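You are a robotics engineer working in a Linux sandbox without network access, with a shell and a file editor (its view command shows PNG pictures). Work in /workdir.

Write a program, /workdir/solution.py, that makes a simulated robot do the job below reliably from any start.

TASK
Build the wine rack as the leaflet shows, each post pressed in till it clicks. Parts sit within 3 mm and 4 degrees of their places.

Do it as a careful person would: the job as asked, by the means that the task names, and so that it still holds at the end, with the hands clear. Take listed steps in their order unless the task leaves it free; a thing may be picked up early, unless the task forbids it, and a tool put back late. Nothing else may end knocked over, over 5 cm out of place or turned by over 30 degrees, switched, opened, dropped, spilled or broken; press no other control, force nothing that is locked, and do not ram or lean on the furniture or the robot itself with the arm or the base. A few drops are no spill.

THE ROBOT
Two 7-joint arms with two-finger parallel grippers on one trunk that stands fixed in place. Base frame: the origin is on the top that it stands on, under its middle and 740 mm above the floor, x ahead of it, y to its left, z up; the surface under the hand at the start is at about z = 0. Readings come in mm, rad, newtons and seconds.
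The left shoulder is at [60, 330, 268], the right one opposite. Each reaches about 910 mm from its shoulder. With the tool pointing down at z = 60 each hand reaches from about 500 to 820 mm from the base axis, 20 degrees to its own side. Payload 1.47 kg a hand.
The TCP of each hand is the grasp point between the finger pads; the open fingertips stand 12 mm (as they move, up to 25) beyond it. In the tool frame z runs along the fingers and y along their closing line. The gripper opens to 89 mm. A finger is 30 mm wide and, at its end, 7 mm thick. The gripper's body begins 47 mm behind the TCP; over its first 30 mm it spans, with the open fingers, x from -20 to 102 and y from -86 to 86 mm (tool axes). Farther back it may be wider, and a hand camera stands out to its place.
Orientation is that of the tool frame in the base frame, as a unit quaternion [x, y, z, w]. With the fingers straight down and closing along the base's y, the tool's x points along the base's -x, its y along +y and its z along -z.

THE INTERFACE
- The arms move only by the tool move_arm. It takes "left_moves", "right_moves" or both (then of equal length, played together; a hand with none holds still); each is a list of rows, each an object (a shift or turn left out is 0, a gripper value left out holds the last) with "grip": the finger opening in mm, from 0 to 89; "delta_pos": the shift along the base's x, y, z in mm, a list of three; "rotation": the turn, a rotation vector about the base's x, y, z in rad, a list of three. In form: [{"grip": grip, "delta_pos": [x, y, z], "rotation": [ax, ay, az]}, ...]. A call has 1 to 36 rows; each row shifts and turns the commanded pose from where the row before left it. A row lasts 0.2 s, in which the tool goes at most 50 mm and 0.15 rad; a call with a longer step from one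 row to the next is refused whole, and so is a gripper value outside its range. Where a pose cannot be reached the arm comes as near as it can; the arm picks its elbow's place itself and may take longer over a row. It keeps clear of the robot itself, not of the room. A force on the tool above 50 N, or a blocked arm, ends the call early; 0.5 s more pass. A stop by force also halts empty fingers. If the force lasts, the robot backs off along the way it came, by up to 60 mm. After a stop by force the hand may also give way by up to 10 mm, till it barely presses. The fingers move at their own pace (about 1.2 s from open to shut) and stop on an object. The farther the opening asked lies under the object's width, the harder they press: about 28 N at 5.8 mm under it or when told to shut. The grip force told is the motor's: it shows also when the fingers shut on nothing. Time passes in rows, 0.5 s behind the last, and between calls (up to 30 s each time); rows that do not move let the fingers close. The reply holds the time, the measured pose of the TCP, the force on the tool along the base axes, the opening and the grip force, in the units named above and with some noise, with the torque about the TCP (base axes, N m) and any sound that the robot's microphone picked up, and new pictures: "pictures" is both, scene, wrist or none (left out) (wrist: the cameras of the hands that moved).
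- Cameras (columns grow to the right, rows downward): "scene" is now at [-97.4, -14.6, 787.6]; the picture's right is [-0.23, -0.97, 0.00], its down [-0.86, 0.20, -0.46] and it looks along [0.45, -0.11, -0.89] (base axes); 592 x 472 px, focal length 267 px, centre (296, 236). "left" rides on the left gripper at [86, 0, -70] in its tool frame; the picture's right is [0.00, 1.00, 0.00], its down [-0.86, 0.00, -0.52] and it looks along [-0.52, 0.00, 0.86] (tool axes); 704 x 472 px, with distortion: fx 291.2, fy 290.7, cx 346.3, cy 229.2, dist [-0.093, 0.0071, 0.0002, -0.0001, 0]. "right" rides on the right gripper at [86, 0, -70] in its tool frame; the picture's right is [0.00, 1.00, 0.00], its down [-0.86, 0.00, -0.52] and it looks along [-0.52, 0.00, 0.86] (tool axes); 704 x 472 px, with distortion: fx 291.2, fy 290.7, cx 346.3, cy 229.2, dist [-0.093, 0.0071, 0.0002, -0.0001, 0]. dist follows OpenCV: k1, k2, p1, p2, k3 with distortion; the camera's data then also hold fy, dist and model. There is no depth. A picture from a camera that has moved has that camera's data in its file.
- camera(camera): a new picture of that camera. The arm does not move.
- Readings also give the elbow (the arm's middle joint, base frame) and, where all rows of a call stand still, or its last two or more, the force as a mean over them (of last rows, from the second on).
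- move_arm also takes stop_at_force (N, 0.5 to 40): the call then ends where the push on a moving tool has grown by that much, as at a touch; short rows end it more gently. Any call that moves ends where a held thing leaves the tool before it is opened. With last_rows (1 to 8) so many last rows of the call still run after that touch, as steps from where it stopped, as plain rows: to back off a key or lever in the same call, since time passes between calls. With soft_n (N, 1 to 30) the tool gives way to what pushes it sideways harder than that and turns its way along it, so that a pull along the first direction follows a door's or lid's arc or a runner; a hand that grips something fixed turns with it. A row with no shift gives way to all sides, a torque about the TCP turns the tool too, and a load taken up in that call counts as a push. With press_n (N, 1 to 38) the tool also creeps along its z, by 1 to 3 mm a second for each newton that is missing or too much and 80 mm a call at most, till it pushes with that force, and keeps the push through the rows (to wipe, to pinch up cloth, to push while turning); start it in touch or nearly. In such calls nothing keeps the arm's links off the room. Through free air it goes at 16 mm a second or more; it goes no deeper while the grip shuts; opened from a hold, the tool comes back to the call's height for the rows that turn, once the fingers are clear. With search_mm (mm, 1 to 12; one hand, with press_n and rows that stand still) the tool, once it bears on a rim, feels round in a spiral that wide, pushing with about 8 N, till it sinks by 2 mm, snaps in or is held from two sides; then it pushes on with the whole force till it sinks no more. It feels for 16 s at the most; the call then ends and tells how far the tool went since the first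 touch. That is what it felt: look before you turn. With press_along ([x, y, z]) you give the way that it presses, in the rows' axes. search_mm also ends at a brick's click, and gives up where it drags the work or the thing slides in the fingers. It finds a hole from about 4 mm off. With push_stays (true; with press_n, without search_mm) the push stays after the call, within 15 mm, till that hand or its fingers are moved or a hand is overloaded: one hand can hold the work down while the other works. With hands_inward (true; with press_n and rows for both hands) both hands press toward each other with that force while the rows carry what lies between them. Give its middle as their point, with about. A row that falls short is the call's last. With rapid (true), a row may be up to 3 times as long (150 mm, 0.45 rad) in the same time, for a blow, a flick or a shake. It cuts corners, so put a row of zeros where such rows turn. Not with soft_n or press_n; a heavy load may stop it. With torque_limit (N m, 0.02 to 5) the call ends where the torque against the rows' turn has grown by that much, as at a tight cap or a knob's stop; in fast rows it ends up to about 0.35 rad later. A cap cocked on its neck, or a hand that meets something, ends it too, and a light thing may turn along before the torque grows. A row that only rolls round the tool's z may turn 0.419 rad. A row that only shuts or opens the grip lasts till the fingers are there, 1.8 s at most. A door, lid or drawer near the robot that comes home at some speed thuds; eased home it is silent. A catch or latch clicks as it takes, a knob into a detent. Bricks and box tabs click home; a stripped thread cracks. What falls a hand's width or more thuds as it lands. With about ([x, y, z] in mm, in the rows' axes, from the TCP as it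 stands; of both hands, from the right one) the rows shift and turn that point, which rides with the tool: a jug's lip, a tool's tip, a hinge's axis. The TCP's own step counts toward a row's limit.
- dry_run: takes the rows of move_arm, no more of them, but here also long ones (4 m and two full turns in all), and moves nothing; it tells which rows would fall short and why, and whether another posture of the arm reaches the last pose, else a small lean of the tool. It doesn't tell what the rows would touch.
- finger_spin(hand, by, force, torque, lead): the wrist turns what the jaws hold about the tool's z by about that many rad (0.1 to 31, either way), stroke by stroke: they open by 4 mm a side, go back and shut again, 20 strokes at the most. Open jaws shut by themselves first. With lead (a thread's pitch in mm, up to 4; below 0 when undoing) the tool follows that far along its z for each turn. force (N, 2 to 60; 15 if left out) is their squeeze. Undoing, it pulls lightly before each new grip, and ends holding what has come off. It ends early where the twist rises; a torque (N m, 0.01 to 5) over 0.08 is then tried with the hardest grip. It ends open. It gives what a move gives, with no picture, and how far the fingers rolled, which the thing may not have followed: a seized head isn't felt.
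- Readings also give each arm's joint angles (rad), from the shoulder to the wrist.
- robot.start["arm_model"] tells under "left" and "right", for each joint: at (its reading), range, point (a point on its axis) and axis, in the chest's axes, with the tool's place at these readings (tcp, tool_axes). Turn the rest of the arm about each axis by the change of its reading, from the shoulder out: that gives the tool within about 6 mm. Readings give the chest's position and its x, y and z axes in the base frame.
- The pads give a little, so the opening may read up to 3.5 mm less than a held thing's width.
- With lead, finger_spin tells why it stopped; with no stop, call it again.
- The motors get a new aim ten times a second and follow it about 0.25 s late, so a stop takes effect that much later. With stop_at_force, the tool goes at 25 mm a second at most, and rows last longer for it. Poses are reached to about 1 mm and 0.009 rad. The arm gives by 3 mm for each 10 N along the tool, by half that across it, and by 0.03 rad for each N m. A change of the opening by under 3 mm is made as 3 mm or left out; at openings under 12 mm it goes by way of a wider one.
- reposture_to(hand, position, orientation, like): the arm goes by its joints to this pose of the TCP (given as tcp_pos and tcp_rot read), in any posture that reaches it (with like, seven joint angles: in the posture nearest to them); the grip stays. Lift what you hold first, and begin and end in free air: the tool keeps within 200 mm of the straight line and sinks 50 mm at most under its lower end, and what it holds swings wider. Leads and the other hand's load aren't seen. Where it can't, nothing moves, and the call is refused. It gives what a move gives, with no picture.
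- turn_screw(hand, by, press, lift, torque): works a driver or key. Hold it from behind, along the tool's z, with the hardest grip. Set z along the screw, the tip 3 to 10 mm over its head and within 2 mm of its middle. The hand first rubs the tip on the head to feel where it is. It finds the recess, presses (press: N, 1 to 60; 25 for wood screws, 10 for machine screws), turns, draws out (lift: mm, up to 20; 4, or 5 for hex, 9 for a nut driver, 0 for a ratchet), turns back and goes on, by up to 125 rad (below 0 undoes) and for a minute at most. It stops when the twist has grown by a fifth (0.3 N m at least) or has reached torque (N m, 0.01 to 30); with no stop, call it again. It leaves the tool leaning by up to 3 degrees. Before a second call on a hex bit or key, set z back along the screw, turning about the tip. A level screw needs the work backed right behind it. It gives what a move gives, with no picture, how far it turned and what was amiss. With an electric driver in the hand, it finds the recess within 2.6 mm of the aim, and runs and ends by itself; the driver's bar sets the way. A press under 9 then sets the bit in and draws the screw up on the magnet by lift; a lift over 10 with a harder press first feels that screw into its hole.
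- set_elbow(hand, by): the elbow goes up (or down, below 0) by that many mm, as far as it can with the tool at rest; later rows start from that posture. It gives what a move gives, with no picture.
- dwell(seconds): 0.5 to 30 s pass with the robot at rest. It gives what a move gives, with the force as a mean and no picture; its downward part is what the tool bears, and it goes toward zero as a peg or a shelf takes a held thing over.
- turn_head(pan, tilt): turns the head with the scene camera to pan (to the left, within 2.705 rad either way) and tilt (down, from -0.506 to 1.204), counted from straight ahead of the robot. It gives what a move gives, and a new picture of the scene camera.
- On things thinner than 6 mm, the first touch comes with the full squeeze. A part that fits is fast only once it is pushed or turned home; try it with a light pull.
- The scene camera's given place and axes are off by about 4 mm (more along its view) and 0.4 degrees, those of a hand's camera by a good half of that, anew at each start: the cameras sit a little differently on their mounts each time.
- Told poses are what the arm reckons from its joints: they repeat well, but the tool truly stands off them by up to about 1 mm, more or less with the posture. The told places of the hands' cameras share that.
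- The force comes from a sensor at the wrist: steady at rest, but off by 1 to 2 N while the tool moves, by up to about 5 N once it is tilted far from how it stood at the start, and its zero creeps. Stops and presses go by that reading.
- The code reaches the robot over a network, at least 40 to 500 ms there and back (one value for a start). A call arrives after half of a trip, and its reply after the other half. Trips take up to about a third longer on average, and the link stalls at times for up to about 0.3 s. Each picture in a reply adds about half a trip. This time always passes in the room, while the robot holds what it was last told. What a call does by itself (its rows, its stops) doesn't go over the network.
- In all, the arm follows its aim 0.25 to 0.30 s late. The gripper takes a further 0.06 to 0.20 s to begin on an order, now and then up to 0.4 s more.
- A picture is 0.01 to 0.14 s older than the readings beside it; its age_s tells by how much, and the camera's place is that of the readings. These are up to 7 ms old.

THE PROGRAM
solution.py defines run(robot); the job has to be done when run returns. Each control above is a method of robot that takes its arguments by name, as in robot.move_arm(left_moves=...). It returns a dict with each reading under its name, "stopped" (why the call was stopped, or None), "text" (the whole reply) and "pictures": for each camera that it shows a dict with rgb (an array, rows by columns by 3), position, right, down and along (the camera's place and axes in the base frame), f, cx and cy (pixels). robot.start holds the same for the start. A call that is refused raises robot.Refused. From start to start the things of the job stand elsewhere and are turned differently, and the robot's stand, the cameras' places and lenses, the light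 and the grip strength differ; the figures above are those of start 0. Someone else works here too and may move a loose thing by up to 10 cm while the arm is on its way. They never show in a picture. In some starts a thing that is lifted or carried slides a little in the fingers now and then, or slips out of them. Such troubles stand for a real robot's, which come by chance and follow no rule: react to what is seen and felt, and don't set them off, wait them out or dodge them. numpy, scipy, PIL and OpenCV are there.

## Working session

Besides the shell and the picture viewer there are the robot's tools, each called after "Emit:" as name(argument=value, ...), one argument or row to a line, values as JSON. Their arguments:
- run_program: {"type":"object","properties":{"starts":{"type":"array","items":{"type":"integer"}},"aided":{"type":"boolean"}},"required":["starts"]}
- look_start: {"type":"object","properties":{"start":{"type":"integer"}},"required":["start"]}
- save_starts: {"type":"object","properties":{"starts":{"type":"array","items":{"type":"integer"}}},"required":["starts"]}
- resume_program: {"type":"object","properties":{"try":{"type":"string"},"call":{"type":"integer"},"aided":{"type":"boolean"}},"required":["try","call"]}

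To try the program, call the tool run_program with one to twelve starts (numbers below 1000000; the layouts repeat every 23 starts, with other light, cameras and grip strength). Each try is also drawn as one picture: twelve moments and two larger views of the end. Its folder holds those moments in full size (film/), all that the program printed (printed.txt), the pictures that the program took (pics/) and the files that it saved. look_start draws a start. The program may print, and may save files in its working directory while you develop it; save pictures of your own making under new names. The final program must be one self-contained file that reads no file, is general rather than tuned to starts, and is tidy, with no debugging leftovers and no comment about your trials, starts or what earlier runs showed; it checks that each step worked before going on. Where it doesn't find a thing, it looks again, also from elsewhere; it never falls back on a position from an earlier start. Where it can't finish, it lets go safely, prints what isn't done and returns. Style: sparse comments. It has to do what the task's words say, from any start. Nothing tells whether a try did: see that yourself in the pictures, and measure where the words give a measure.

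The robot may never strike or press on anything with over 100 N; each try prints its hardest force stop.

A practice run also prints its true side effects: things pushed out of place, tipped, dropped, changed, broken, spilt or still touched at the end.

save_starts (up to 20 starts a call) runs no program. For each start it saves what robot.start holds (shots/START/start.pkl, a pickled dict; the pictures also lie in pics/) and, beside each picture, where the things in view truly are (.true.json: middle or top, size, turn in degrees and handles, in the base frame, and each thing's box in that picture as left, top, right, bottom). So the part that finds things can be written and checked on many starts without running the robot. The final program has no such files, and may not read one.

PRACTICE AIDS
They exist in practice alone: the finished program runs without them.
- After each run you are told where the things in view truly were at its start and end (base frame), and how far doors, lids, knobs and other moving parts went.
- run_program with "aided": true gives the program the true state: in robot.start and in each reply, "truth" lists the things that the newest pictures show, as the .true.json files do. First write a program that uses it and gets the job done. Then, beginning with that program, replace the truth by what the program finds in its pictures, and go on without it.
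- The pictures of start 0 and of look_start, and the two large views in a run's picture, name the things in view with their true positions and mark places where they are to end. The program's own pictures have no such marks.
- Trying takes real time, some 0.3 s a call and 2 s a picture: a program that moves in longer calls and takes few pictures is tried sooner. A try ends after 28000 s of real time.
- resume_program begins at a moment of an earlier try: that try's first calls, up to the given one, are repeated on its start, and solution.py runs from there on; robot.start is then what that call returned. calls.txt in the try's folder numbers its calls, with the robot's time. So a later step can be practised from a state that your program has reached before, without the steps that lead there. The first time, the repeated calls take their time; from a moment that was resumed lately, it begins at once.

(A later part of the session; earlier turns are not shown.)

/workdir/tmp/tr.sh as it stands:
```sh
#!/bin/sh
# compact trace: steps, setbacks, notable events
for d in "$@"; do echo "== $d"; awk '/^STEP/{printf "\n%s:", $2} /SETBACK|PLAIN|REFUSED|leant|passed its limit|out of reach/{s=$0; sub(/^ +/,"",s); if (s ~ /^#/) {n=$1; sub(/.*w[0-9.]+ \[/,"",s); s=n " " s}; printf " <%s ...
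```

Emit:
run_program(
  starts=[83,84,86,88,89,91,72,75,77,79,80,90],
)

```text
start 83: the program ran to its end; ended at 980 s after 602 calls; force stops 0; side effects: none; picture: runs/021_start83/film.png
truly, at the start (base frame, mm): wine rack base middle [339.0, 108.0, 18.0], turned -87.0 degrees; neck rail middle [138.0, 80.0, 18.0], turned -95.0 degrees; bottle rail middle [335.0, -65.0, 18.0], turned 1.0 degrees; neck rail middle [269.0, 344.0, 18.0], turned 23.0 degrees; bottle rail middle [520.0, -190.0, 18.0], turned 89.0 degrees; neck rail middle [341.0, 640.0, 18.0], turned 4.0 degrees; bottle rail middle [88.0, -168.0, 18.0], turned -153.0 degrees; top bar middle [343.0, 545.0, 20.0], turned -90.0 degrees; top bar middle [360.0, -435.0, 16.0], turned 48.0 degrees; rack post middle [245.0, 485.0, 51.0], turned -90.0 degrees; rack post middle [310.0, 485.0, 51.0], turned -90.0 degrees; rack post middle [245.0, -265.0, 51.0], turned -90.0 degrees; rack post middle [310.0, -265.0, 51.0], turned -90.0 degrees; rack post middle [375.0, 485.0, 51.0], turned -90.0 degrees; rack post middle [440.0, 485.0, 51.0], turned -90.0 degrees; rack post middle [375.0, -265.0, 51.0], turned -90.0 degrees
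truly, at the end (base frame, mm): wine rack base middle [337.0, 106.0, 18.0], turned -85.0 degrees; neck rail middle [402.0, 111.0, 40.0], turned 95.0 degrees; bottle rail middle [272.0, 101.0, 40.0], turned 95.0 degrees; neck rail middle [402.0, 110.0, 142.0], turned 95.0 degrees; bottle rail middle [272.0, 101.0, 142.0], turned 95.0 degrees; neck rail middle [402.0, 110.0, 244.0], turned -85.0 degrees; bottle rail middle [272.0, 101.0, 244.0], turned 94.0 degrees; top bar middle [346.0, -3.0, 264.0], turned -86.0 degrees; top bar middle [328.0, 215.0, 264.0], turned -86.0 degrees; rack post middle [281.0, -9.0, 193.0], turned 165.0 degrees; rack post middle [393.0, 221.0, 91.0], turned -150.0 degrees; rack post middle [263.0, 211.0, 193.0], turned -85.0 degrees; rack post middle [393.0, 220.0, 193.0], turned -45.0 degrees; rack post middle [263.0, 211.0, 91.0], turned -118.0 degrees; rack post middle [411.0, 1.0, 193.0], turned -153.0 degrees; rack post middle [281.0, -9.0, 91.0], turned -44.0 degrees
The wine rack is built.

start 84: the program ran to its end; ended at 903 s after 582 calls; force stops 0; side effects: none; picture: runs/021_start84/film.png
truly, at the start (base frame, mm): wine rack base middle [347.0, 174.0, 18.0], turned 96.0 degrees; neck rail middle [145.0, 117.0, 18.0], turned -84.0 degrees; bottle rail middle [277.0, -52.0, 18.0], turned 3.0 degrees; neck rail middle [346.0, 375.0, 18.0], turned 1.0 degrees; bottle rail middle [254.0, -418.0, 18.0], turned -173.0 degrees; neck rail middle [279.0, 417.0, 18.0], turned 0.0 degrees; bottle rail middle [308.0, -149.0, 18.0], turned 178.0 degrees; top bar middle [385.0, 564.0, 20.0], turned 81.0 degrees; top bar middle [292.0, -325.0, 20.0], turned -90.0 degrees; rack post middle [260.0,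 485.0, 51.0], turned -90.0 degrees; rack post middle [195.0, -265.0, 51.0], turned -90.0 degrees; rack post middle [260.0, -265.0, 51.0], turned -90.0 degrees; rack post middle [325.0, 485.0, 51.0], turned -90.0 degrees; rack post middle [390.0, 485.0, 51.0], turned -90.0 degrees; rack post middle [325.0, -265.0, 51.0], turned -90.0 degrees; rack post middle [390.0, -265.0, 51.0], turned -90.0 degrees
truly, at the end (base frame, mm): wine rack base middle [347.0, 173.0, 18.0], turned 96.0 degrees; neck rail middle [411.0, 180.0, 142.0], turned -84.0 degrees; bottle rail middle [282.0, 166.0, 40.0], turned 96.0 degrees; neck rail middle [411.0, 180.0, 40.0], turned -84.0 degrees; bottle rail middle [282.0, 166.0, 142.0], turned 96.0 degrees; neck rail middle [411.0, 181.0, 244.0], turned -84.0 degrees; bottle rail middle [281.0, 166.0, 244.0], turned 96.0 degrees; top bar middle [358.0, 64.0, 264.0], turned 96.0 degrees; top bar middle [334.0, 282.0, 264.0], turned -83.0 degrees; rack post middle [270.0, 276.0, 91.0], turned -171.0 degrees; rack post middle [399.0, 290.0, 91.0], turned -121.0 degrees; rack post middle [270.0, 275.0, 193.0], turned -171.0 degrees; rack post middle [294.0, 56.0, 193.0], turned -48.0 degrees; rack post middle [422.0, 71.0, 91.0], turned -142.0 degrees; rack post middle [293.0, 57.0, 91.0], turned -164.0 degrees; rack post middle [423.0, 71.0, 193.0], turned -68.0 degrees
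The wine rack is built.

start 86: the program ran to its end; ended at 753 s after 482 calls; force stops 0; side effects: none; picture: runs/021_start86/film.png
truly, at the start (base frame, mm): wine rack base middle [290.0, 167.0, 18.0], turned -76.0 degrees; neck rail middle [356.0, 354.0, 18.0], turned 2.0 degrees; bottle rail middle [572.0, 206.0, 18.0], turned 142.0 degrees; neck rail middle [298.0, 459.0, 18.0], turned 1.0 degrees; bottle rail middle [382.0, -89.0, 18.0], turned 11.0 degrees; neck rail middle [324.0, 660.0, 18.0], turned 6.0 degrees; bottle rail middle [390.0, -361.0, 18.0], turned -23.0 degrees; top bar middle [358.0, 416.0, 16.0], turned 92.0 degrees; top bar middle [92.0, -107.0, 16.0], turned 174.0 degrees; rack post middle [245.0, 535.0, 51.0], turned -90.0 degrees; rack post middle [310.0, 535.0, 51.0], turned -90.0 degrees; rack post middle [245.0, -215.0, 51.0], turned -90.0 degrees; rack post middle [310.0, -215.0, 51.0], turned -90.0 degrees; rack post middle [375.0, 535.0, 51.0], turned -90.0 degrees; rack post middle [440.0, 535.0, 51.0], turned -90.0 degrees; rack post middle [375.0, -215.0, 51.0], turned -90.0 degrees
truly, at the end (base frame, mm): wine rack base middle [288.0, 168.0, 18.0], turned -76.0 degrees; neck rail middle [351.0, 184.0, 40.0], turned -76.0 degrees; bottle rail middle [225.0, 152.0, 142.0], turned 104.0 degrees; neck rail middle [351.0, 184.0, 142.0], turned -76.0 degrees; bottle rail middle [225.0, 152.0, 40.0], turned 104.0 degrees; neck rail middle [351.0, 184.0, 244.0], turned -76.0 degrees; bottle rail middle [225.0, 151.0, 244.0], turned 104.0 degrees; top bar middle [261.0, 275.0, 264.0], turned 105.0 degrees; top bar middle [315.0, 61.0, 264.0], turned -75.0 degrees; rack post middle [252.0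, 45.0, 91.0], turned 160.0 degrees; rack post middle [324.0, 291.0, 91.0], turned -138.0 degrees; rack post middle [198.0, 258.0, 193.0], turned -128.0 degrees; rack post middle [324.0, 291.0, 193.0], turned -38.0 degrees; rack post middle [378.0, 77.0, 91.0], turned 146.0 degrees; rack post middle [199.0, 259.0, 91.0], turned 123.0 degrees; rack post middle [252.0, 45.0, 193.0], turned -72.0 degrees
The wine rack is built.

start 88: the program ran to its end; ended at 711 s after 441 calls; force stops 0; side effects: none; picture: runs/021_start88/film.png
truly, at the start (base frame, mm): wine rack base middle [309.0, 63.0, 18.0], turned 174.0 degrees; neck rail middle [511.0, 229.0, 18.0], turned -1.0 degrees; bottle rail middle [301.0, -96.0, 18.0], turned 12.0 degrees; neck rail middle [194.0, 231.0, 18.0], turned -2.0 degrees; bottle rail middle [199.0, -195.0, 18.0], turned 0.0 degrees; neck rail middle [400.0, 338.0, 18.0], turned 21.0 degrees; bottle rail middle [295.0, -242.0, 18.0], turned 0.0 degrees; top bar middle [293.0, 495.0, 20.0], turned -90.0 degrees; top bar middle [280.0, -458.0, 18.0], turned 147.0 degrees; rack post middle [195.0, 435.0, 51.0], turned -90.0 degrees; rack post middle [260.0, 435.0, 51.0], turned -90.0 degrees; rack post middle [195.0, -315.0, 51.0], turned -90.0 degrees; rack post middle [260.0, -315.0, 51.0], turned -90.0 degrees; rack post middle [325.0, 435.0, 51.0], turned -90.0 degrees; rack post middle [390.0, 435.0, 51.0], turned -90.0 degrees; rack post middle [325.0, -315.0, 51.0], turned -90.0 degrees
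truly, at the end (base frame, mm): wine rack base middle [309.0, 63.0, 18.0], turned 174.0 degrees; neck rail middle [316.0, 127.0, 40.0], turned -6.0 degrees; bottle rail middle [302.0, -2.0, 40.0], turned -6.0 degrees; neck rail middle [316.0, 127.0, 142.0], turned -6.0 degrees; bottle rail middle [302.0, -2.0, 142.0], turned -6.0 degrees; neck rail middle [316.0, 127.0, 244.0], turned -6.0 degrees; bottle rail middle [302.0, -2.0, 244.0], turned -6.0 degrees; top bar middle [418.0, 51.0, 264.0], turned 174.0 degrees; top bar middle [199.0, 74.0, 264.0], turned -6.0 degrees; rack post middle [206.0, 138.0, 193.0], turned 177.0 degrees; rack post middle [412.0, -13.0, 193.0], turned -149.0 degrees; rack post middle [193.0, 9.0, 193.0], turned -48.0 degrees; rack post middle [425.0, 116.0, 193.0], turned 41.0 degrees; rack post middle [425.0, 116.0, 91.0], turned -144.0 degrees; rack post middle [412.0, -13.0, 91.0], turned -153.0 degrees; rack post middle [193.0, 10.0, 91.0], turned -34.0 degrees
The wine rack is built.

start 89: the program ran to its end; ended at 766 s after 436 calls; force stops 0; side effects: none; picture: runs/021_start89/film.png
truly, at the start (base frame, mm): wine rack base middle [293.0, -19.0, 18.0], turned -38.0 degrees; neck rail middle [532.0, 110.0, 18.0], turned 92.0 degrees; bottle rail middle [360.0, -222.0, 18.0], turned 0.0 degrees; neck rail middle [232.0, 224.0, 18.0], turned -1.0 degrees; bottle rail middle [334.0, -275.0, 18.0], turned 6.0 degrees; neck rail middle [374.0, 279.0, 18.0], turned 0.0 degrees; bottle rail middle [292.0, -340.0, 18.0], turned 5.0 degrees; top bar middle [343.0, 395.0, 20.0], turned -90.0 degrees; top bar middle [278.0, -578.0, 16.0], turned 76.0 degrees; rack post middle [245.0, 335.0, 51.0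], turned -90.0 degrees; rack post middle [310.0, 335.0, 51.0], turned -90.0 degrees; rack post middle [245.0, -415.0, 51.0], turned -90.0 degrees; rack post middle [310.0, -415.0, 51.0], turned -90.0 degrees; rack post middle [375.0, 335.0, 51.0], turned -90.0 degrees; rack post middle [440.0, 335.0, 51.0], turned -90.0 degrees; rack post middle [375.0, -415.0, 51.0], turned -90.0 degrees
truly, at the end (base frame, mm): wine rack base middle [291.0, -19.0, 18.0], turned -38.0 degrees; neck rail middle [331.0, 32.0, 40.0], turned 142.0 degrees; bottle rail middle [251.0, -70.0, 40.0], turned -38.0 degrees; neck rail middle [331.0, 33.0, 142.0], turned -38.0 degrees; bottle rail middle [250.0, -69.0, 142.0], turned -38.0 degrees; neck rail middle [330.0, 33.0, 244.0], turned -38.0 degrees; bottle rail middle [250.0, -69.0, 244.0], turned 142.0 degrees; top bar middle [204.0, 50.0, 264.0], turned 142.0 degrees; top bar middle [376.0, -86.0, 264.0], turned 142.0 degrees; rack post middle [164.0, -1.0, 91.0], turned -111.0 degrees; rack post middle [245.0, 101.0, 91.0], turned -142.0 degrees; rack post middle [164.0, -1.0, 193.0], turned -42.0 degrees; rack post middle [244.0, 101.0, 193.0], turned -120.0 degrees; rack post middle [417.0, -36.0, 91.0], turned -128.0 degrees; rack post middle [337.0, -138.0, 91.0], turned -126.0 degrees; rack post middle [337.0, -137.0, 193.0], turned -29.0 degrees
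The wine rack is built.

start 91: the program ran to its end; ended at 591 s after 429 calls; force stops 0; side effects: none; picture: runs/021_start91/film.png
truly, at the start (base frame, mm): wine rack base middle [246.0, 50.0, 18.0], turned -139.0 degrees; neck rail middle [178.0, 351.0, 18.0], turned -94.0 degrees; bottle rail middle [444.0, 52.0, 18.0], turned 86.0 degrees; neck rail middle [467.0, 256.0, 18.0], turned 0.0 degrees; bottle rail middle [351.0, -150.0, 18.0], turned -1.0 degrees; neck rail middle [560.0, 491.0, 18.0], turned -113.0 degrees; bottle rail middle [317.0, -214.0, 18.0], turned -1.0 degrees; top bar middle [227.0, 633.0, 16.0], turned 112.0 degrees; top bar middle [493.0, -319.0, 16.0], turned -9.0 degrees; rack post middle [245.0, 485.0, 51.0], turned -90.0 degrees; rack post middle [310.0, 485.0, 51.0], turned -90.0 degrees; rack post middle [245.0, -265.0, 51.0], turned -90.0 degrees; rack post middle [310.0, -265.0, 51.0], turned -90.0 degrees; rack post middle [375.0, 485.0, 51.0], turned -90.0 degrees; rack post middle [440.0, 485.0, 51.0], turned -90.0 degrees; rack post middle [375.0, -265.0, 51.0], turned -90.0 degrees
truly, at the end (base frame, mm): wine rack base middle [246.0, 50.0, 18.0], turned -139.0 degrees; neck rail middle [289.0, 0.0, 142.0], turned -139.0 degrees; bottle rail middle [203.0, 98.0, 142.0], turned 41.0 degrees; neck rail middle [289.0, 1.0, 40.0], turned 42.0 degrees; bottle rail middle [203.0, 99.0, 40.0], turned 41.0 degrees; neck rail middle [289.0, 0.0, 244.0], turned -139.0 degrees; bottle rail middle [203.0, 98.0, 244.0], turned 41.0 degrees; top bar middle [163.0, -23.0, 264.0], turned 41.0 degrees; top bar middle [328.0, 122.0, 264.0], turned 41.0 degrees; rack post middle [371.0, 74.0,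 91.0], turned -93.0 degrees; rack post middle [286.0, 171.0, 91.0], turned -165.0 degrees; rack post middle [286.0, 171.0, 193.0], turned -104.0 degrees; rack post middle [121.0, 26.0, 91.0], turned -118.0 degrees; rack post middle [206.0, -73.0, 193.0], turned 177.0 degrees; rack post middle [121.0, 26.0, 193.0], turned 156.0 degrees; rack post middle [207.0, -72.0, 91.0], turned -126.0 degrees
The wine rack is built.

start 72: the program ran to its end; ended at 771 s after 526 calls; force stops 0; side effects: none; picture: runs/021_start72/film.png
truly, at the start (base frame, mm): wine rack base middle [261.0, 117.0, 18.0], turned -10.0 degrees; neck rail middle [335.0, 274.0, 18.0], turned 0.0 degrees; bottle rail middle [373.0, -117.0, 18.0], turned -34.0 degrees; neck rail middle [384.0, 321.0, 18.0], turned -2.0 degrees; bottle rail middle [517.0, -203.0, 18.0], turned -92.0 degrees; neck rail middle [310.0, 378.0, 18.0], turned 2.0 degrees; bottle rail middle [291.0, -249.0, 18.0], turned 8.0 degrees; top bar middle [183.0, 528.0, 16.0], turned 110.0 degrees; top bar middle [429.0, -439.0, 11.0], turned 105.0 degrees; rack post middle [245.0, 435.0, 51.0], turned -90.0 degrees; rack post middle [310.0, 435.0, 51.0], turned -90.0 degrees; rack post middle [245.0, -315.0, 51.0], turned -90.0 degrees; rack post middle [310.0, -315.0, 51.0], turned -90.0 degrees; rack post middle [375.0, 435.0, 51.0], turned -90.0 degrees; rack post middle [440.0, 435.0, 51.0], turned -90.0 degrees; rack post middle [375.0, -315.0, 51.0], turned -90.0 degrees
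truly, at the end (base frame, mm): wine rack base middle [260.0, 115.0, 18.0], turned -9.0 degrees; neck rail middle [270.0, 179.0, 40.0], turned -9.0 degrees; bottle rail middle [249.0, 51.0, 40.0], turned -9.0 degrees; neck rail middle [270.0, 180.0, 142.0], turned -9.0 degrees; bottle rail middle [249.0, 51.0, 142.0], turned 171.0 degrees; neck rail middle [270.0, 180.0, 244.0], turned -9.0 degrees; bottle rail middle [249.0, 51.0, 244.0], turned -9.0 degrees; top bar middle [367.0, 98.0, 264.0], turned -9.0 degrees; top bar middle [150.0, 134.0, 264.0], turned -9.0 degrees; rack post middle [162.0, 197.0, 91.0], turned -144.0 degrees; rack post middle [141.0, 69.0, 91.0], turned 167.0 degrees; rack post middle [161.0, 197.0, 193.0], turned -165.0 degrees; rack post middle [358.0, 33.0, 193.0], turned -67.0 degrees; rack post middle [379.0, 161.0, 91.0], turned -140.0 degrees; rack post middle [358.0, 33.0, 91.0], turned 178.0 degrees; rack post middle [379.0, 162.0, 193.0], turned -43.0 degrees
The wine rack is built.

start 75: the program ran to its end; ended at 749 s after 439 calls; force stops 0; side effects: none; picture: runs/021_start75/film.png
truly, at the start (base frame, mm): wine rack base middle [471.0, 110.0, 18.0], turned 179.0 degrees; neck rail middle [331.0, 245.0, 18.0], turned 6.0 degrees; bottle rail middle [382.0, -90.0, 18.0], turned 164.0 degrees; neck rail middle [306.0, 337.0, 18.0], turned -164.0 degrees; bottle rail middle [356.0, -176.0, 18.0], turned 178.0 degrees; neck rail middle [551.0, 350.0, 18.0], turned 62.0 degrees; bottle rail middle [314.0, -251.0, 18.0], turned -3.0 degrees; top bar middle [381.0, 575.0, 16.0], turned 107.0 degrees; top bar middle [324.0, -459.0, 18.0], turned -28.0 degrees; rack post middle [245.0, 435.0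, 51.0], turned -90.0 degrees; rack post middle [310.0, 435.0, 51.0], turned -90.0 degrees; rack post middle [245.0, -315.0, 51.0], turned -90.0 degrees; rack post middle [310.0, -315.0, 51.0], turned -90.0 degrees; rack post middle [375.0, 435.0, 51.0], turned -90.0 degrees; rack post middle [440.0, 435.0, 51.0], turned -90.0 degrees; rack post middle [375.0, -315.0, 51.0], turned -90.0 degrees
truly, at the end (base frame, mm): wine rack base middle [471.0, 110.0, 18.0], turned 179.0 degrees; neck rail middle [469.0, 45.0, 40.0], turned -1.0 degrees; bottle rail middle [472.0, 175.0, 40.0], turned 179.0 degrees; neck rail middle [469.0, 45.0, 142.0], turned 179.0 degrees; bottle rail middle [471.0, 175.0, 142.0], turned 179.0 degrees; neck rail middle [469.0, 45.0, 244.0], turned -1.0 degrees; bottle rail middle [471.0, 175.0, 244.0], turned -1.0 degrees; top bar middle [359.0, 112.0, 264.0], turned -1.0 degrees; top bar middle [579.0, 108.0, 264.0], turned 179.0 degrees; rack post middle [579.0, 42.0, 193.0], turned -71.0 degrees; rack post middle [361.0, 176.0, 193.0], turned -132.0 degrees; rack post middle [581.0, 173.0, 193.0], turned -63.0 degrees; rack post middle [579.0, 42.0, 91.0], turned -58.0 degrees; rack post middle [582.0, 173.0, 91.0], turned -139.0 degrees; rack post middle [359.0, 47.0, 193.0], turned -106.0 degrees; rack post middle [362.0, 177.0, 91.0], turned -35.0 degrees
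The wine rack is built.

start 77: the program ran to its end; ended at 654 s after 456 calls; force stops 0; side effects: none; picture: runs/021_start77/film.png
truly, at the start (base frame, mm): wine rack base middle [296.0, 175.0, 18.0], turned 175.0 degrees; neck rail middle [317.0, 336.0, 18.0], turned 11.0 degrees; bottle rail middle [351.0, -12.0, 18.0], turned 15.0 degrees; neck rail middle [245.0, 411.0, 18.0], turned -7.0 degrees; bottle rail middle [120.0, -83.0, 18.0], turned 73.0 degrees; neck rail middle [297.0, 472.0, 18.0], turned -1.0 degrees; bottle rail middle [354.0, -116.0, 18.0], turned 11.0 degrees; top bar middle [343.0, 595.0, 20.0], turned -90.0 degrees; top bar middle [323.0, -341.0, 16.0], turned 104.0 degrees; rack post middle [245.0, 535.0, 51.0], turned -90.0 degrees; rack post middle [310.0, 535.0, 51.0], turned -90.0 degrees; rack post middle [245.0, -215.0, 51.0], turned -90.0 degrees; rack post middle [310.0, -215.0, 51.0], turned -90.0 degrees; rack post middle [375.0, 535.0, 51.0], turned -90.0 degrees; rack post middle [440.0, 535.0, 51.0], turned -90.0 degrees; rack post middle [375.0, -215.0, 51.0], turned -90.0 degrees
truly, at the end (base frame, mm): wine rack base middle [291.0, 182.0, 18.0], turned 173.0 degrees; neck rail middle [299.0, 247.0, 40.0], turned -7.0 degrees; bottle rail middle [284.0, 118.0, 40.0], turned -7.0 degrees; neck rail middle [300.0, 247.0, 142.0], turned -7.0 degrees; bottle rail middle [284.0, 118.0, 142.0], turned 173.0 degrees; neck rail middle [299.0, 247.0, 244.0], turned -6.0 degrees; bottle rail middle [283.0, 118.0, 244.0], turned -6.0 degrees; top bar middle [400.0, 170.0, 264.0], turned 173.0 degrees; top bar middle [182.0, 195.0, 264.0], turned -7.0 degrees; rack post middle [408.0,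 234.0, 91.0], turned -140.0 degrees; rack post middle [393.0, 105.0, 91.0], turned 167.0 degrees; rack post middle [190.0, 259.0, 91.0], turned -169.0 degrees; rack post middle [174.0, 131.0, 193.0], turned -76.0 degrees; rack post middle [174.0, 130.0, 91.0], turned -155.0 degrees; rack post middle [409.0, 234.0, 193.0], turned -137.0 degrees; rack post middle [190.0, 260.0, 193.0], turned -104.0 degrees
The wine rack is built.

start 79: the program ran to its end; ended at 644 s after 439 calls; force stops 0; side effects: none; picture: runs/021_start79/film.png
truly, at the start (base frame, mm): wine rack base middle [389.0, 255.0, 18.0], turned -3.0 degrees; neck rail middle [436.0, 404.0, 18.0], turned -177.0 degrees; bottle rail middle [319.0, -94.0, 18.0], turned -4.0 degrees; neck rail middle [190.0, 85.0, 18.0], turned 91.0 degrees; bottle rail middle [300.0, -142.0, 18.0], turned 0.0 degrees; bottle rail middle [319.0, -197.0, 18.0], turned 1.0 degrees; top bar middle [322.0, 629.0, 18.0], turned -27.0 degrees; top bar middle [292.0, -325.0, 20.0], turned -90.0 degrees; rack post middle [260.0, 485.0, 51.0], turned -90.0 degrees; rack post middle [195.0, -265.0, 51.0], turned -90.0 degrees; rack post middle [260.0, -265.0, 51.0], turned -90.0 degrees; rack post middle [325.0, 485.0, 51.0], turned -90.0 degrees; rack post middle [390.0, 485.0, 51.0], turned -90.0 degrees; rack post middle [325.0, -265.0, 51.0], turned -90.0 degrees; rack post middle [390.0, -265.0, 51.0], turned -90.0 degrees; leaflet middle [569.0, -231.0, 133.0], turned -92.0 degrees
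truly, at the end (base frame, mm): wine rack base middle [388.0, 254.0, 18.0], turned -3.0 degrees; neck rail middle [384.0, 189.0, 142.0], turned 177.0 degrees; bottle rail middle [392.0, 319.0, 142.0], turned -3.0 degrees; neck rail middle [384.0, 189.0, 40.0], turned -3.0 degrees; bottle rail middle [392.0, 319.0, 40.0], turned 177.0 degrees; neck rail middle [384.0, 189.0, 244.0], turned 176.0 degrees; bottle rail middle [392.0, 318.0, 244.0], turned -3.0 degrees; top bar middle [278.0, 260.0, 264.0], turned -4.0 degrees; top bar middle [498.0, 247.0, 264.0], turned 176.0 degrees; rack post middle [494.0, 183.0, 193.0], turned -161.0 degrees; rack post middle [274.0, 195.0, 193.0], turned -175.0 degrees; rack post middle [501.0, 312.0, 193.0], turned 74.0 degrees; rack post middle [282.0, 325.0, 193.0], turned -82.0 degrees; rack post middle [494.0, 183.0, 91.0], turned -113.0 degrees; rack post middle [502.0, 313.0, 91.0], turned -146.0 degrees; rack post middle [274.0, 196.0, 91.0], turned -48.0 degrees
The wine rack is built.

start 80: the program ran to its end; ended at 694 s after 447 calls; force stops 0; side effects: none; picture: runs/021_start80/film.png
truly, at the start (base frame, mm): wine rack base middle [405.0, 136.0, 18.0], turned 92.0 degrees; neck rail middle [292.0, 316.0, 18.0], turned -176.0 degrees; bottle rail middle [248.0, 13.0, 18.0], turned -91.0 degrees; neck rail middle [288.0, 397.0, 18.0], turned -9.0 degrees; bottle rail middle [134.0, -99.0, 18.0], turned 110.0 degrees; neck rail middle [315.0, 466.0, 18.0], turned -2.0 degrees; bottle rail middle [502.0, -281.0, 18.0], turned -85.0 degrees; top bar middle [354.0, 693.0, 16.0], turned 91.0 degrees; top bar middle [306.0, -364.0, 16.0], turned 100.0 degrees; rack post middle [245.0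, 535.0, 51.0], turned -90.0 degrees; rack post middle [310.0, 535.0, 51.0], turned -90.0 degrees; rack post middle [245.0, -215.0, 51.0], turned -90.0 degrees; rack post middle [310.0, -215.0, 51.0], turned -90.0 degrees; rack post middle [375.0, 535.0, 51.0], turned -90.0 degrees; rack post middle [440.0, 535.0, 51.0], turned -90.0 degrees; rack post middle [375.0, -215.0, 51.0], turned -90.0 degrees
truly, at the end (base frame, mm): wine rack base middle [405.0, 136.0, 18.0], turned 92.0 degrees; neck rail middle [469.0, 139.0, 142.0], turned 92.0 degrees; bottle rail middle [339.0, 134.0, 40.0], turned -88.0 degrees; neck rail middle [469.0, 139.0, 40.0], turned -88.0 degrees; bottle rail middle [339.0, 134.0, 142.0], turned -88.0 degrees; neck rail middle [469.0, 140.0, 244.0], turned -88.0 degrees; bottle rail middle [339.0, 135.0, 244.0], turned -88.0 degrees; top bar middle [409.0, 28.0, 264.0], turned -88.0 degrees; top bar middle [399.0, 248.0, 264.0], turned -88.0 degrees; rack post middle [344.0, 24.0, 91.0], turned 145.0 degrees; rack post middle [465.0, 249.0, 91.0], turned -152.0 degrees; rack post middle [335.0, 244.0, 193.0], turned -65.0 degrees; rack post middle [465.0, 249.0, 193.0], turned -33.0 degrees; rack post middle [335.0, 244.0, 91.0], turned -128.0 degrees; rack post middle [343.0, 24.0, 193.0], turned -112.0 degrees
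The wine rack is built.

start 90: the program ran to its end; ended at 596 s after 439 calls; force stops 0; side effects: none; picture: runs/021_start90/film.png
truly, at the start (base frame, mm): wine rack base middle [390.0, -133.0, 18.0], turned 66.0 degrees; neck rail middle [350.0, 55.0, 18.0], turned 0.0 degrees; bottle rail middle [515.0, -453.0, 18.0], turned 94.0 degrees; neck rail middle [126.0, 64.0, 18.0], turned 80.0 degrees; bottle rail middle [285.0, -415.0, 18.0], turned -15.0 degrees; neck rail middle [358.0, 171.0, 18.0], turned 1.0 degrees; bottle rail middle [327.0, -660.0, 18.0], turned 9.0 degrees; top bar middle [368.0, 110.0, 16.0], turned 77.0 degrees; top bar middle [342.0, -575.0, 20.0], turned -90.0 degrees; rack post middle [245.0, 235.0, 51.0], turned -90.0 degrees; rack post middle [310.0, 235.0, 51.0], turned -90.0 degrees; rack post middle [245.0, -515.0, 51.0], turned -90.0 degrees; rack post middle [310.0, -515.0, 51.0], turned -90.0 degrees; rack post middle [375.0, 235.0, 51.0], turned -90.0 degrees; rack post middle [440.0, 235.0, 51.0], turned -90.0 degrees; rack post middle [375.0, -515.0, 51.0], turned -90.0 degrees
truly, at the end (base frame, mm): wine rack base middle [390.0, -133.0, 18.0], turned 66.0 degrees; neck rail middle [449.0, -159.0, 40.0], turned -114.0 degrees; bottle rail middle [331.0, -107.0, 40.0], turned -114.0 degrees; neck rail middle [449.0, -159.0, 142.0], turned -114.0 degrees; bottle rail middle [331.0, -107.0, 142.0], turned 66.0 degrees; neck rail middle [450.0, -160.0, 244.0], turned -114.0 degrees; bottle rail middle [331.0, -107.0, 244.0], turned 66.0 degrees; top bar middle [346.0, -234.0, 264.0], turned 66.0 degrees; top bar middle [435.0, -33.0, 264.0], turned 66.0 degrees; rack post middle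 [376.0, -6.0, 193.0], turned -69.0 degrees; rack post middle [405.0, -260.0, 91.0], turned -138.0 degrees; rack post middle [494.0, -59.0, 193.0], turned -21.0 degrees; rack post middle [287.0, -208.0, 193.0], turned -37.0 degrees; rack post middle [286.0, -208.0, 91.0], turned -124.0 degrees; rack post middle [494.0, -59.0, 91.0], turned -136.0 degrees; rack post middle [375.0, -6.0, 91.0], turned 38.0 degrees
The wine rack is built.
```

```bash
cd /workdir; cp -r src src_v2; sed -i 's|/SLID/{printf " slid"} ||' tmp/tr.sh; sh tmp/tr.sh $(cd runs; ls -d 021*) | sed 's/<REFUSED[^>]*>/<REF>/g'; cat runs/021_start83/printed.txt
```

```text
== 021_start72
 | 1: r search rack(-2,-2,1.2°) | 2: r <SETBACK the rack is not where it was> rack(-1,-3,0.1°) | 2: rack(1,4,-0.2°) <SETBACK the rack is not where it was> rack(-1,-4,0.2°) | 2: rack(1,3,-0.1°) <SETBACK the rack is not where it was> rack(-1,-3,0.1°) | 2: l | 3: l | 4: l | 5: l | 6: l | 7: l | 8: l | 9: r | 10: r | 11: l | 12: r | 13: l | 14: l search | 15: l search thumb thumb | 16: r search thumb thumb
== 021_start75
 | 1: r search | 2: r | 3: r search | 4: r search | 5: r | 6: l | 7: l | 8: l | 9: l | 10: l | 11: l | 12: l | 13: l | 14: l search | 15: l thumb thumb | 16: r thumb thumb
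== 021_start77
 | 1: l search rack(-6,6,-0.3°) | 2: l | 3: l | 4: l search | 5: l | 6: l | 7: l search | 8: l search | 9: l | 10: l thumb | 11: l | 12: l search | 13: l search | 14: l | 15: l <#367 'the left upper arm leant on something, up to 11 N']> <#368 'the left upper arm leant on something, up to 7 N']> <#370 'the left upper arm leant on something, up to 9 N']> <#372 'the left upper arm leant on something, up to 4 N']> thumb thumb | 16: r <REF> thumb thumb
== 021_start79
 | 1: r | 2: l | 3: l search | 4: l | 5: l | 6: l search | 7: l | 8: l | 9: l | 10: l | 11: l search | 12: r | 13: l | 14: l | 15: l thumb thumb | 16: r search thumb thumb
== 021_start80
 | 1: l | 2: l | 3: l | 4: l | 5: l | 6: l | 7: l | 8: l <REF> search | 9: l | 10: l search | 11: l | 12: l | 13: l | 14: r | 15: l thumb thumb | 16: r search thumb thumb
== 021_start83
 | 1: r | 2: r | 3: r | 4: r search | 5: l | 6: l search | 7: l | 8: l | 9: l | 10: l thumb thumb <PLAIN bottle rail> | 11: l | 8: l <REF> <REF> <REF> <REF> <REF> <REF> <SETBACK the left arm found no free way> | 8: | 8: l search <SETBACK the bottle rail didn't go in> | 8: search <SETBACK the bottle rail didn't go in> | 8: search <SETBACK the bottle rail didn't go in> <REF> <REF> <REF> <REF> <REF> <REF> <SETBACK the left arm found no free way> | 8: search | 10: l | 12: l rack(-1,-3,0.0°) | 13: l | 14: r | 15: l thumb thumb | 16: r <SETBACK a top bar is not where it was> | 16: r thumb thumb
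== 021_start84
 | 1: l | 2: l search | 3: l search | 4: l | 5: l | 6: l | 7: l | 8: l <SETBACK the bottle rail slipped out of the left hand> | 8: r search | 9: l | 10: l thumb thumb <PLAIN bottle rail> | 11: l | 8: l | 8: r | 10: r | 12: r search <SETBACK the post didn't go in> | 12: search | 13: l | 14: r search <SETBACK the bottle rail didn't go in> | 14: search | 15: l thumb thumb | 16: l thumb thumb
== 021_start86
 | 1: l <SETBACK a neck rail is not where it was> | 1: l | 2: l <SETBACK the bottle rail slipped out of the left hand> | 2: l search | 3: l | 4: l | 5: l | 6: l | 7: l search | 8: l | 9: l | 10: l | 11: l | 12: l | 13: l | 14: r search | 15: r thumb thumb | 16: l thumb thumb
== 021_start88
 | 1: l | 2: l | 3: l | 4: l | 5: r | 6: r | 7: r | 8: r | 9: r | 10: l | 11: l | 12: r | 13: l <REF> <REF> | 14: l | 15: l thumb thumb | 16: r thumb thumb
== 021_start89
 | 1: r | 2: r | 3: l | 4: l search | 5: l | 6: l | 7: l | 8: l search | 9: r | 10: r | 11: r | 12: r | 13: r | 14: r | 15: r thumb thumb | 16: l search thumb thumb
== 021_start90
 | 1: r | 2: r | 3: r | 4: l search | 5: l | 6: r | 7: r | 8: r | 9: r | 10: r | 11: r | 12: r | 13: r | 14: r | 15: r thumb thumb | 16: r thumb thumb
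== 021_start91
 | 1: l | 2: l | 3: l | 4: l search | 5: l | 6: l | 7: l | 8: l | 9: l | 10: l | 11: r | 12: r | 13: l | 14: l | 15: l thumb thumb | 16: r thumb thumb
The wine rack is built.
```

```bash
cd /workdir && echo A; awk '/^STEP 1 /{f=1} /^STEP 3 /{f=0} f' runs/021_start72/trace.txt | grep -v "^   #" | cut -c1-170 | head -50; echo B; grep -n "leant" -B6 -A2 runs/021_start77/trace.txt | cut -c1-220 | head -40
```

```text
A
STEP 1 neck rail call 37
  pick right [335.35 273.87  18.     0.24  -0.01   0.  ] grasp [25.  0. 13.  0. -0.  0.] 35.0 3.43
    confirm neck rail [335.01 275.01  18.     0.34  -0.01   0.  ] [-0.35  1.15  0.  ] 0.82 0.82 151.0
    confirm neck rail [383.34 322.07  17.99  -1.85  -0.     0.  ] [-1.08  1.67  0.  ] 0.88 0.88 148.5
    confirm neck rail [310.67 380.53  18.01   2.25  -0.     0.  ] [-0.26  1.95  0.  ] 0.79 0.79 190.0
    confirm neck rail [336.05 274.62  18.01   0.33  -0.01   0.  ] [ 1.05 -0.4   0.01] 0.73 0.73 147.0
    confirm neck rail [383.57 321.64  17.99  -1.89   0.    -0.  ] [ 0.23 -0.43  0.  ] 0.74 0.74 138.0
    confirm neck rail [311.6  380.29  18.01   2.23  -0.     0.  ] [ 0.92 -0.24  0.  ] 0.76 0.76 181.5
    in hand [ 0.47  0.14 -0.2  -0.1  -0.1  -0.  ] 0.5 [ 1.35  0.38 -1.65 -0.    0.36  0.02] 0.96 75.0
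    SLID
    in hand [ 0.01  0.01 -0.03 -0.03  0.01 -0.  ] 0.96 [ 0.02  0.02 -0.05 -0.03  0.05 -0.02] 0.96 75.0
    rack [0.42 0.22 0.  ] -0.03 0.77 56.5
    in hand [ 0.04 -0.02 -0.03 -0.02  0.01  0.  ] 0.94 [ 0.06 -0.01 -0.06 -0.02  0.05  0.01] 0.94 75.0
    rack [0.69 0.33 0.  ] -0.3 0.69 55.0
    down [  1.57   0.41 -13.29  -0.26   0.14   0.  ] [-0.6 -0.1 -1.6] [] 
    search [ 5.27 -1.91  1.19 -1.76 -2.16  0.05] [3.2 2.4 4. ] [] ['the right tool went since the first touch: [-4.9, -1.6, -3.1]']
    rack [-1.9  -2.02  0.  ] 1.18 0.79 69.0
    sits [ 1.51  0.16  3.09  0.15 -0.7   0.02] 0.95 0.76 151.0
STEP 2 bottle rail call 62
  pick right [ 518.06 -203.6    18.     87.59   -0.     -0.  ] grasp [ 0.  0. 13.  0. -0.  0.] 44.0 1.22
    confirm bottle rail [ 518.32 -202.61   18.01   87.7     0.     -0.  ] [0.26 0.99 0.  ] 0.81 0.81 181.0
    confirm bottle rail [ 374.03 -116.51   18.03  146.17   -0.     -0.  ] [0.06 0.95 0.  ] 0.89 0.89 193.0
    confirm bottle rail [ 291.82 -248.58   18.01    8.41   -0.01   -0.  ] [-0.03  0.92 -0.  ] 0.93 0.93 229.5
    confirm bottle rail [ 517.77 -205.08   18.01   87.67    0.     -0.  ] [-0.55 -2.47  0.  ] 0.8 0.8 165.5
    confirm bottle rail [ 373.58 -117.17   18.03  145.93   -0.     -0.  ] [-0.45 -0.66  0.  ] 0.82 0.82 138.0
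    confirm bottle rail [ 290.69 -249.26   18.01    8.22   -0.01    0.  ] [-1.13 -0.68  0.  ] 0.94 0.94 151.0
    in hand [-0.11  0.32 -0.13  0.    0.02  0.01] 0.7 [ 1.9   0.33 -1.78 -0.03  0.04 -0.02] 0.96 77.0
    SLID
    in hand [ 0.04  0.04 -0.03 -0.03  0.06 -0.  ] 0.92 [ 0.11  0.04  0.05 -0.02  0.38 -0.  ] 0.93 79.0
    rack [0.3  1.45 0.  ] -0.08 0.72 231.5
    in hand [ 0.06  0.04 -0.04 -0.01  0.05 -0.  ] 0.8 [ 0.16  0.03 -0.03 -0.01  0.45 -0.06] 0.83 78.0
    rack [0.14 0.71 0.  ] 0.19 0.45 146.0
SETBACK the rack is not where it was
    rack [-0.59 -3.33 -0.01] 0.14 0.87 1487.0
    confirm neck rail [385.09 319.28  17.99  -1.81   0.    -0.  ] [ 1.52 -2.36 -0.  ] 0.86 0.86 766.0
    confirm bottle rail [ 374.6  -118.7    18.03  146.09    0.     -0.  ] [ 1.01 -1.52  0.  ] 0.87 0.87 745.0
STEP 2 bottle rail call 92
    in hand [ 0.04  0.05 -0.03 -0.03  0.06 -0.  ] 0.92 [ 0.11  0.05  0.01 -0.02  0.37 -0.02] 0.93 79.0
    rack [0.56 3.9  0.01] -0.18 0.7 233.5
    in hand [ 0.06  0.02 -0.03 -0.01  0.05 -0.  ] 0.83 [ 0.14  0.01 -0.02 -0.01  0.35 -0.01] 0.86 78.0
    rack [-0.27  0.08  0.  ] 0.0 0.45 147.0
SETBACK the rack is not where it was
    rack [-0.67 -3.78 -0.01] 0.16 0.88 1459.0
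    confirm neck rail [384.93 319.28  17.99  -1.84   0.    -0.  ] [-0.16  0.   -0.  ] 0.89 0.89 775.0
    confirm bottle rail [ 374.46 -118.68   18.03  146.11    0.     -0.  ] [-0.14  0.02 -0.  ] 0.88 0.88 728.0
STEP 2 bottle rail call 112
    in hand [ 0.06  0.03 -0.02 -0.03  0.06 -0.  ] 0.93 [ 0.12  0.03  0.04 -0.02  0.34 -0.  ] 0.93 79.0
    rack [1.01 3.46 0.  ] -0.07 0.69 238.5
    in hand [ 0.06  0.01 -0.05 -0.02  0.05 -0.  ] 0.8 [ 0.18 -0.01 -0.04 -0.03  0.5  -0.05] 0.83 78.0
    rack [-0.76  0.34  0.  ] -0.06 0.44 141.5
B
553-    rack [0.52 0.51 0.01] 0.01 0.81 827.0
554-    sits [ 1.44  0.19  0.17 -0.03 -0.06  0.02] 0.84 0.83 172.5
555-STEP 15 top bar call 364
556-  pick left [343.01 595.33  18.58  -0.09   0.06   1.08] grasp [ 0.  0. 29.  0. -0.  0.] 44.0 1.83
557-   #365 t=511/670 left 1 rows [0 0 0] 44.0  -> [284.4, 117.8, 348.1] F[0.2, 0.3, -0.2] w44.4 
558-   #366 t=512/671 left rep dq 0.01  -> [283.8, 118.1, 427.5] F[0.4, 0.1, -0.5] w44.1 
559:   #367 t=515/673 left rep dq 0.02  -> [342.5, 593.3, 157.0] F[0.4, 0.1, -0.1] w44.4 ['the left upper arm leant on something, up to 11 N']
560:   #368 t=516/674 left 1 rows [ 0.2 -0.2  0.2]   -> [342.6, 593.1, 157.0] F[0.5, -0.1, 0.0] w44.4 ['the left upper arm leant on something, up to 7 N']
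561-    confirm top bar [343.39 595.35  18.96  -0.08   0.06   1.07] [0.39 0.02 0.39] 0.98 0.98 83.0
562:   #370 t=518/678 left 4 rows [  0.5   1.6 -88.8]   -> [343.7, 593.8, 68.8] F[0.5, 0.3, -0.1] w44.1 ['the left upper arm leant on something, up to 9 N']
563-    confirm top bar [343.42 595.48  18.85  -0.1   -0.52   1.04] [ 0.03  0.13 -0.11] 0.96 0.96 88.0
564:   #372 t=519/681 left 3 rows [ -0.3   0.7 -20.8]  {'stop_at_force': 6} -> [343.2, 594.5, 48.3] F[0.3, 0.0, 0.0] w44.4 ['the left upper arm leant on something, up to 4 N']
565-   #373 t=521/684 left 1 rows [0 0 0] 0.0  -> [343.5, 594.5, 48.4] F[0.3, 0.0, 0.0] w22.0 
566-   #374 t=522/686 left 3 rows [-0.  -0.3 19.9]   -> [343.3, 594.1, 68.3] F[0.3, -0.1, -1.0] w22.0 
```

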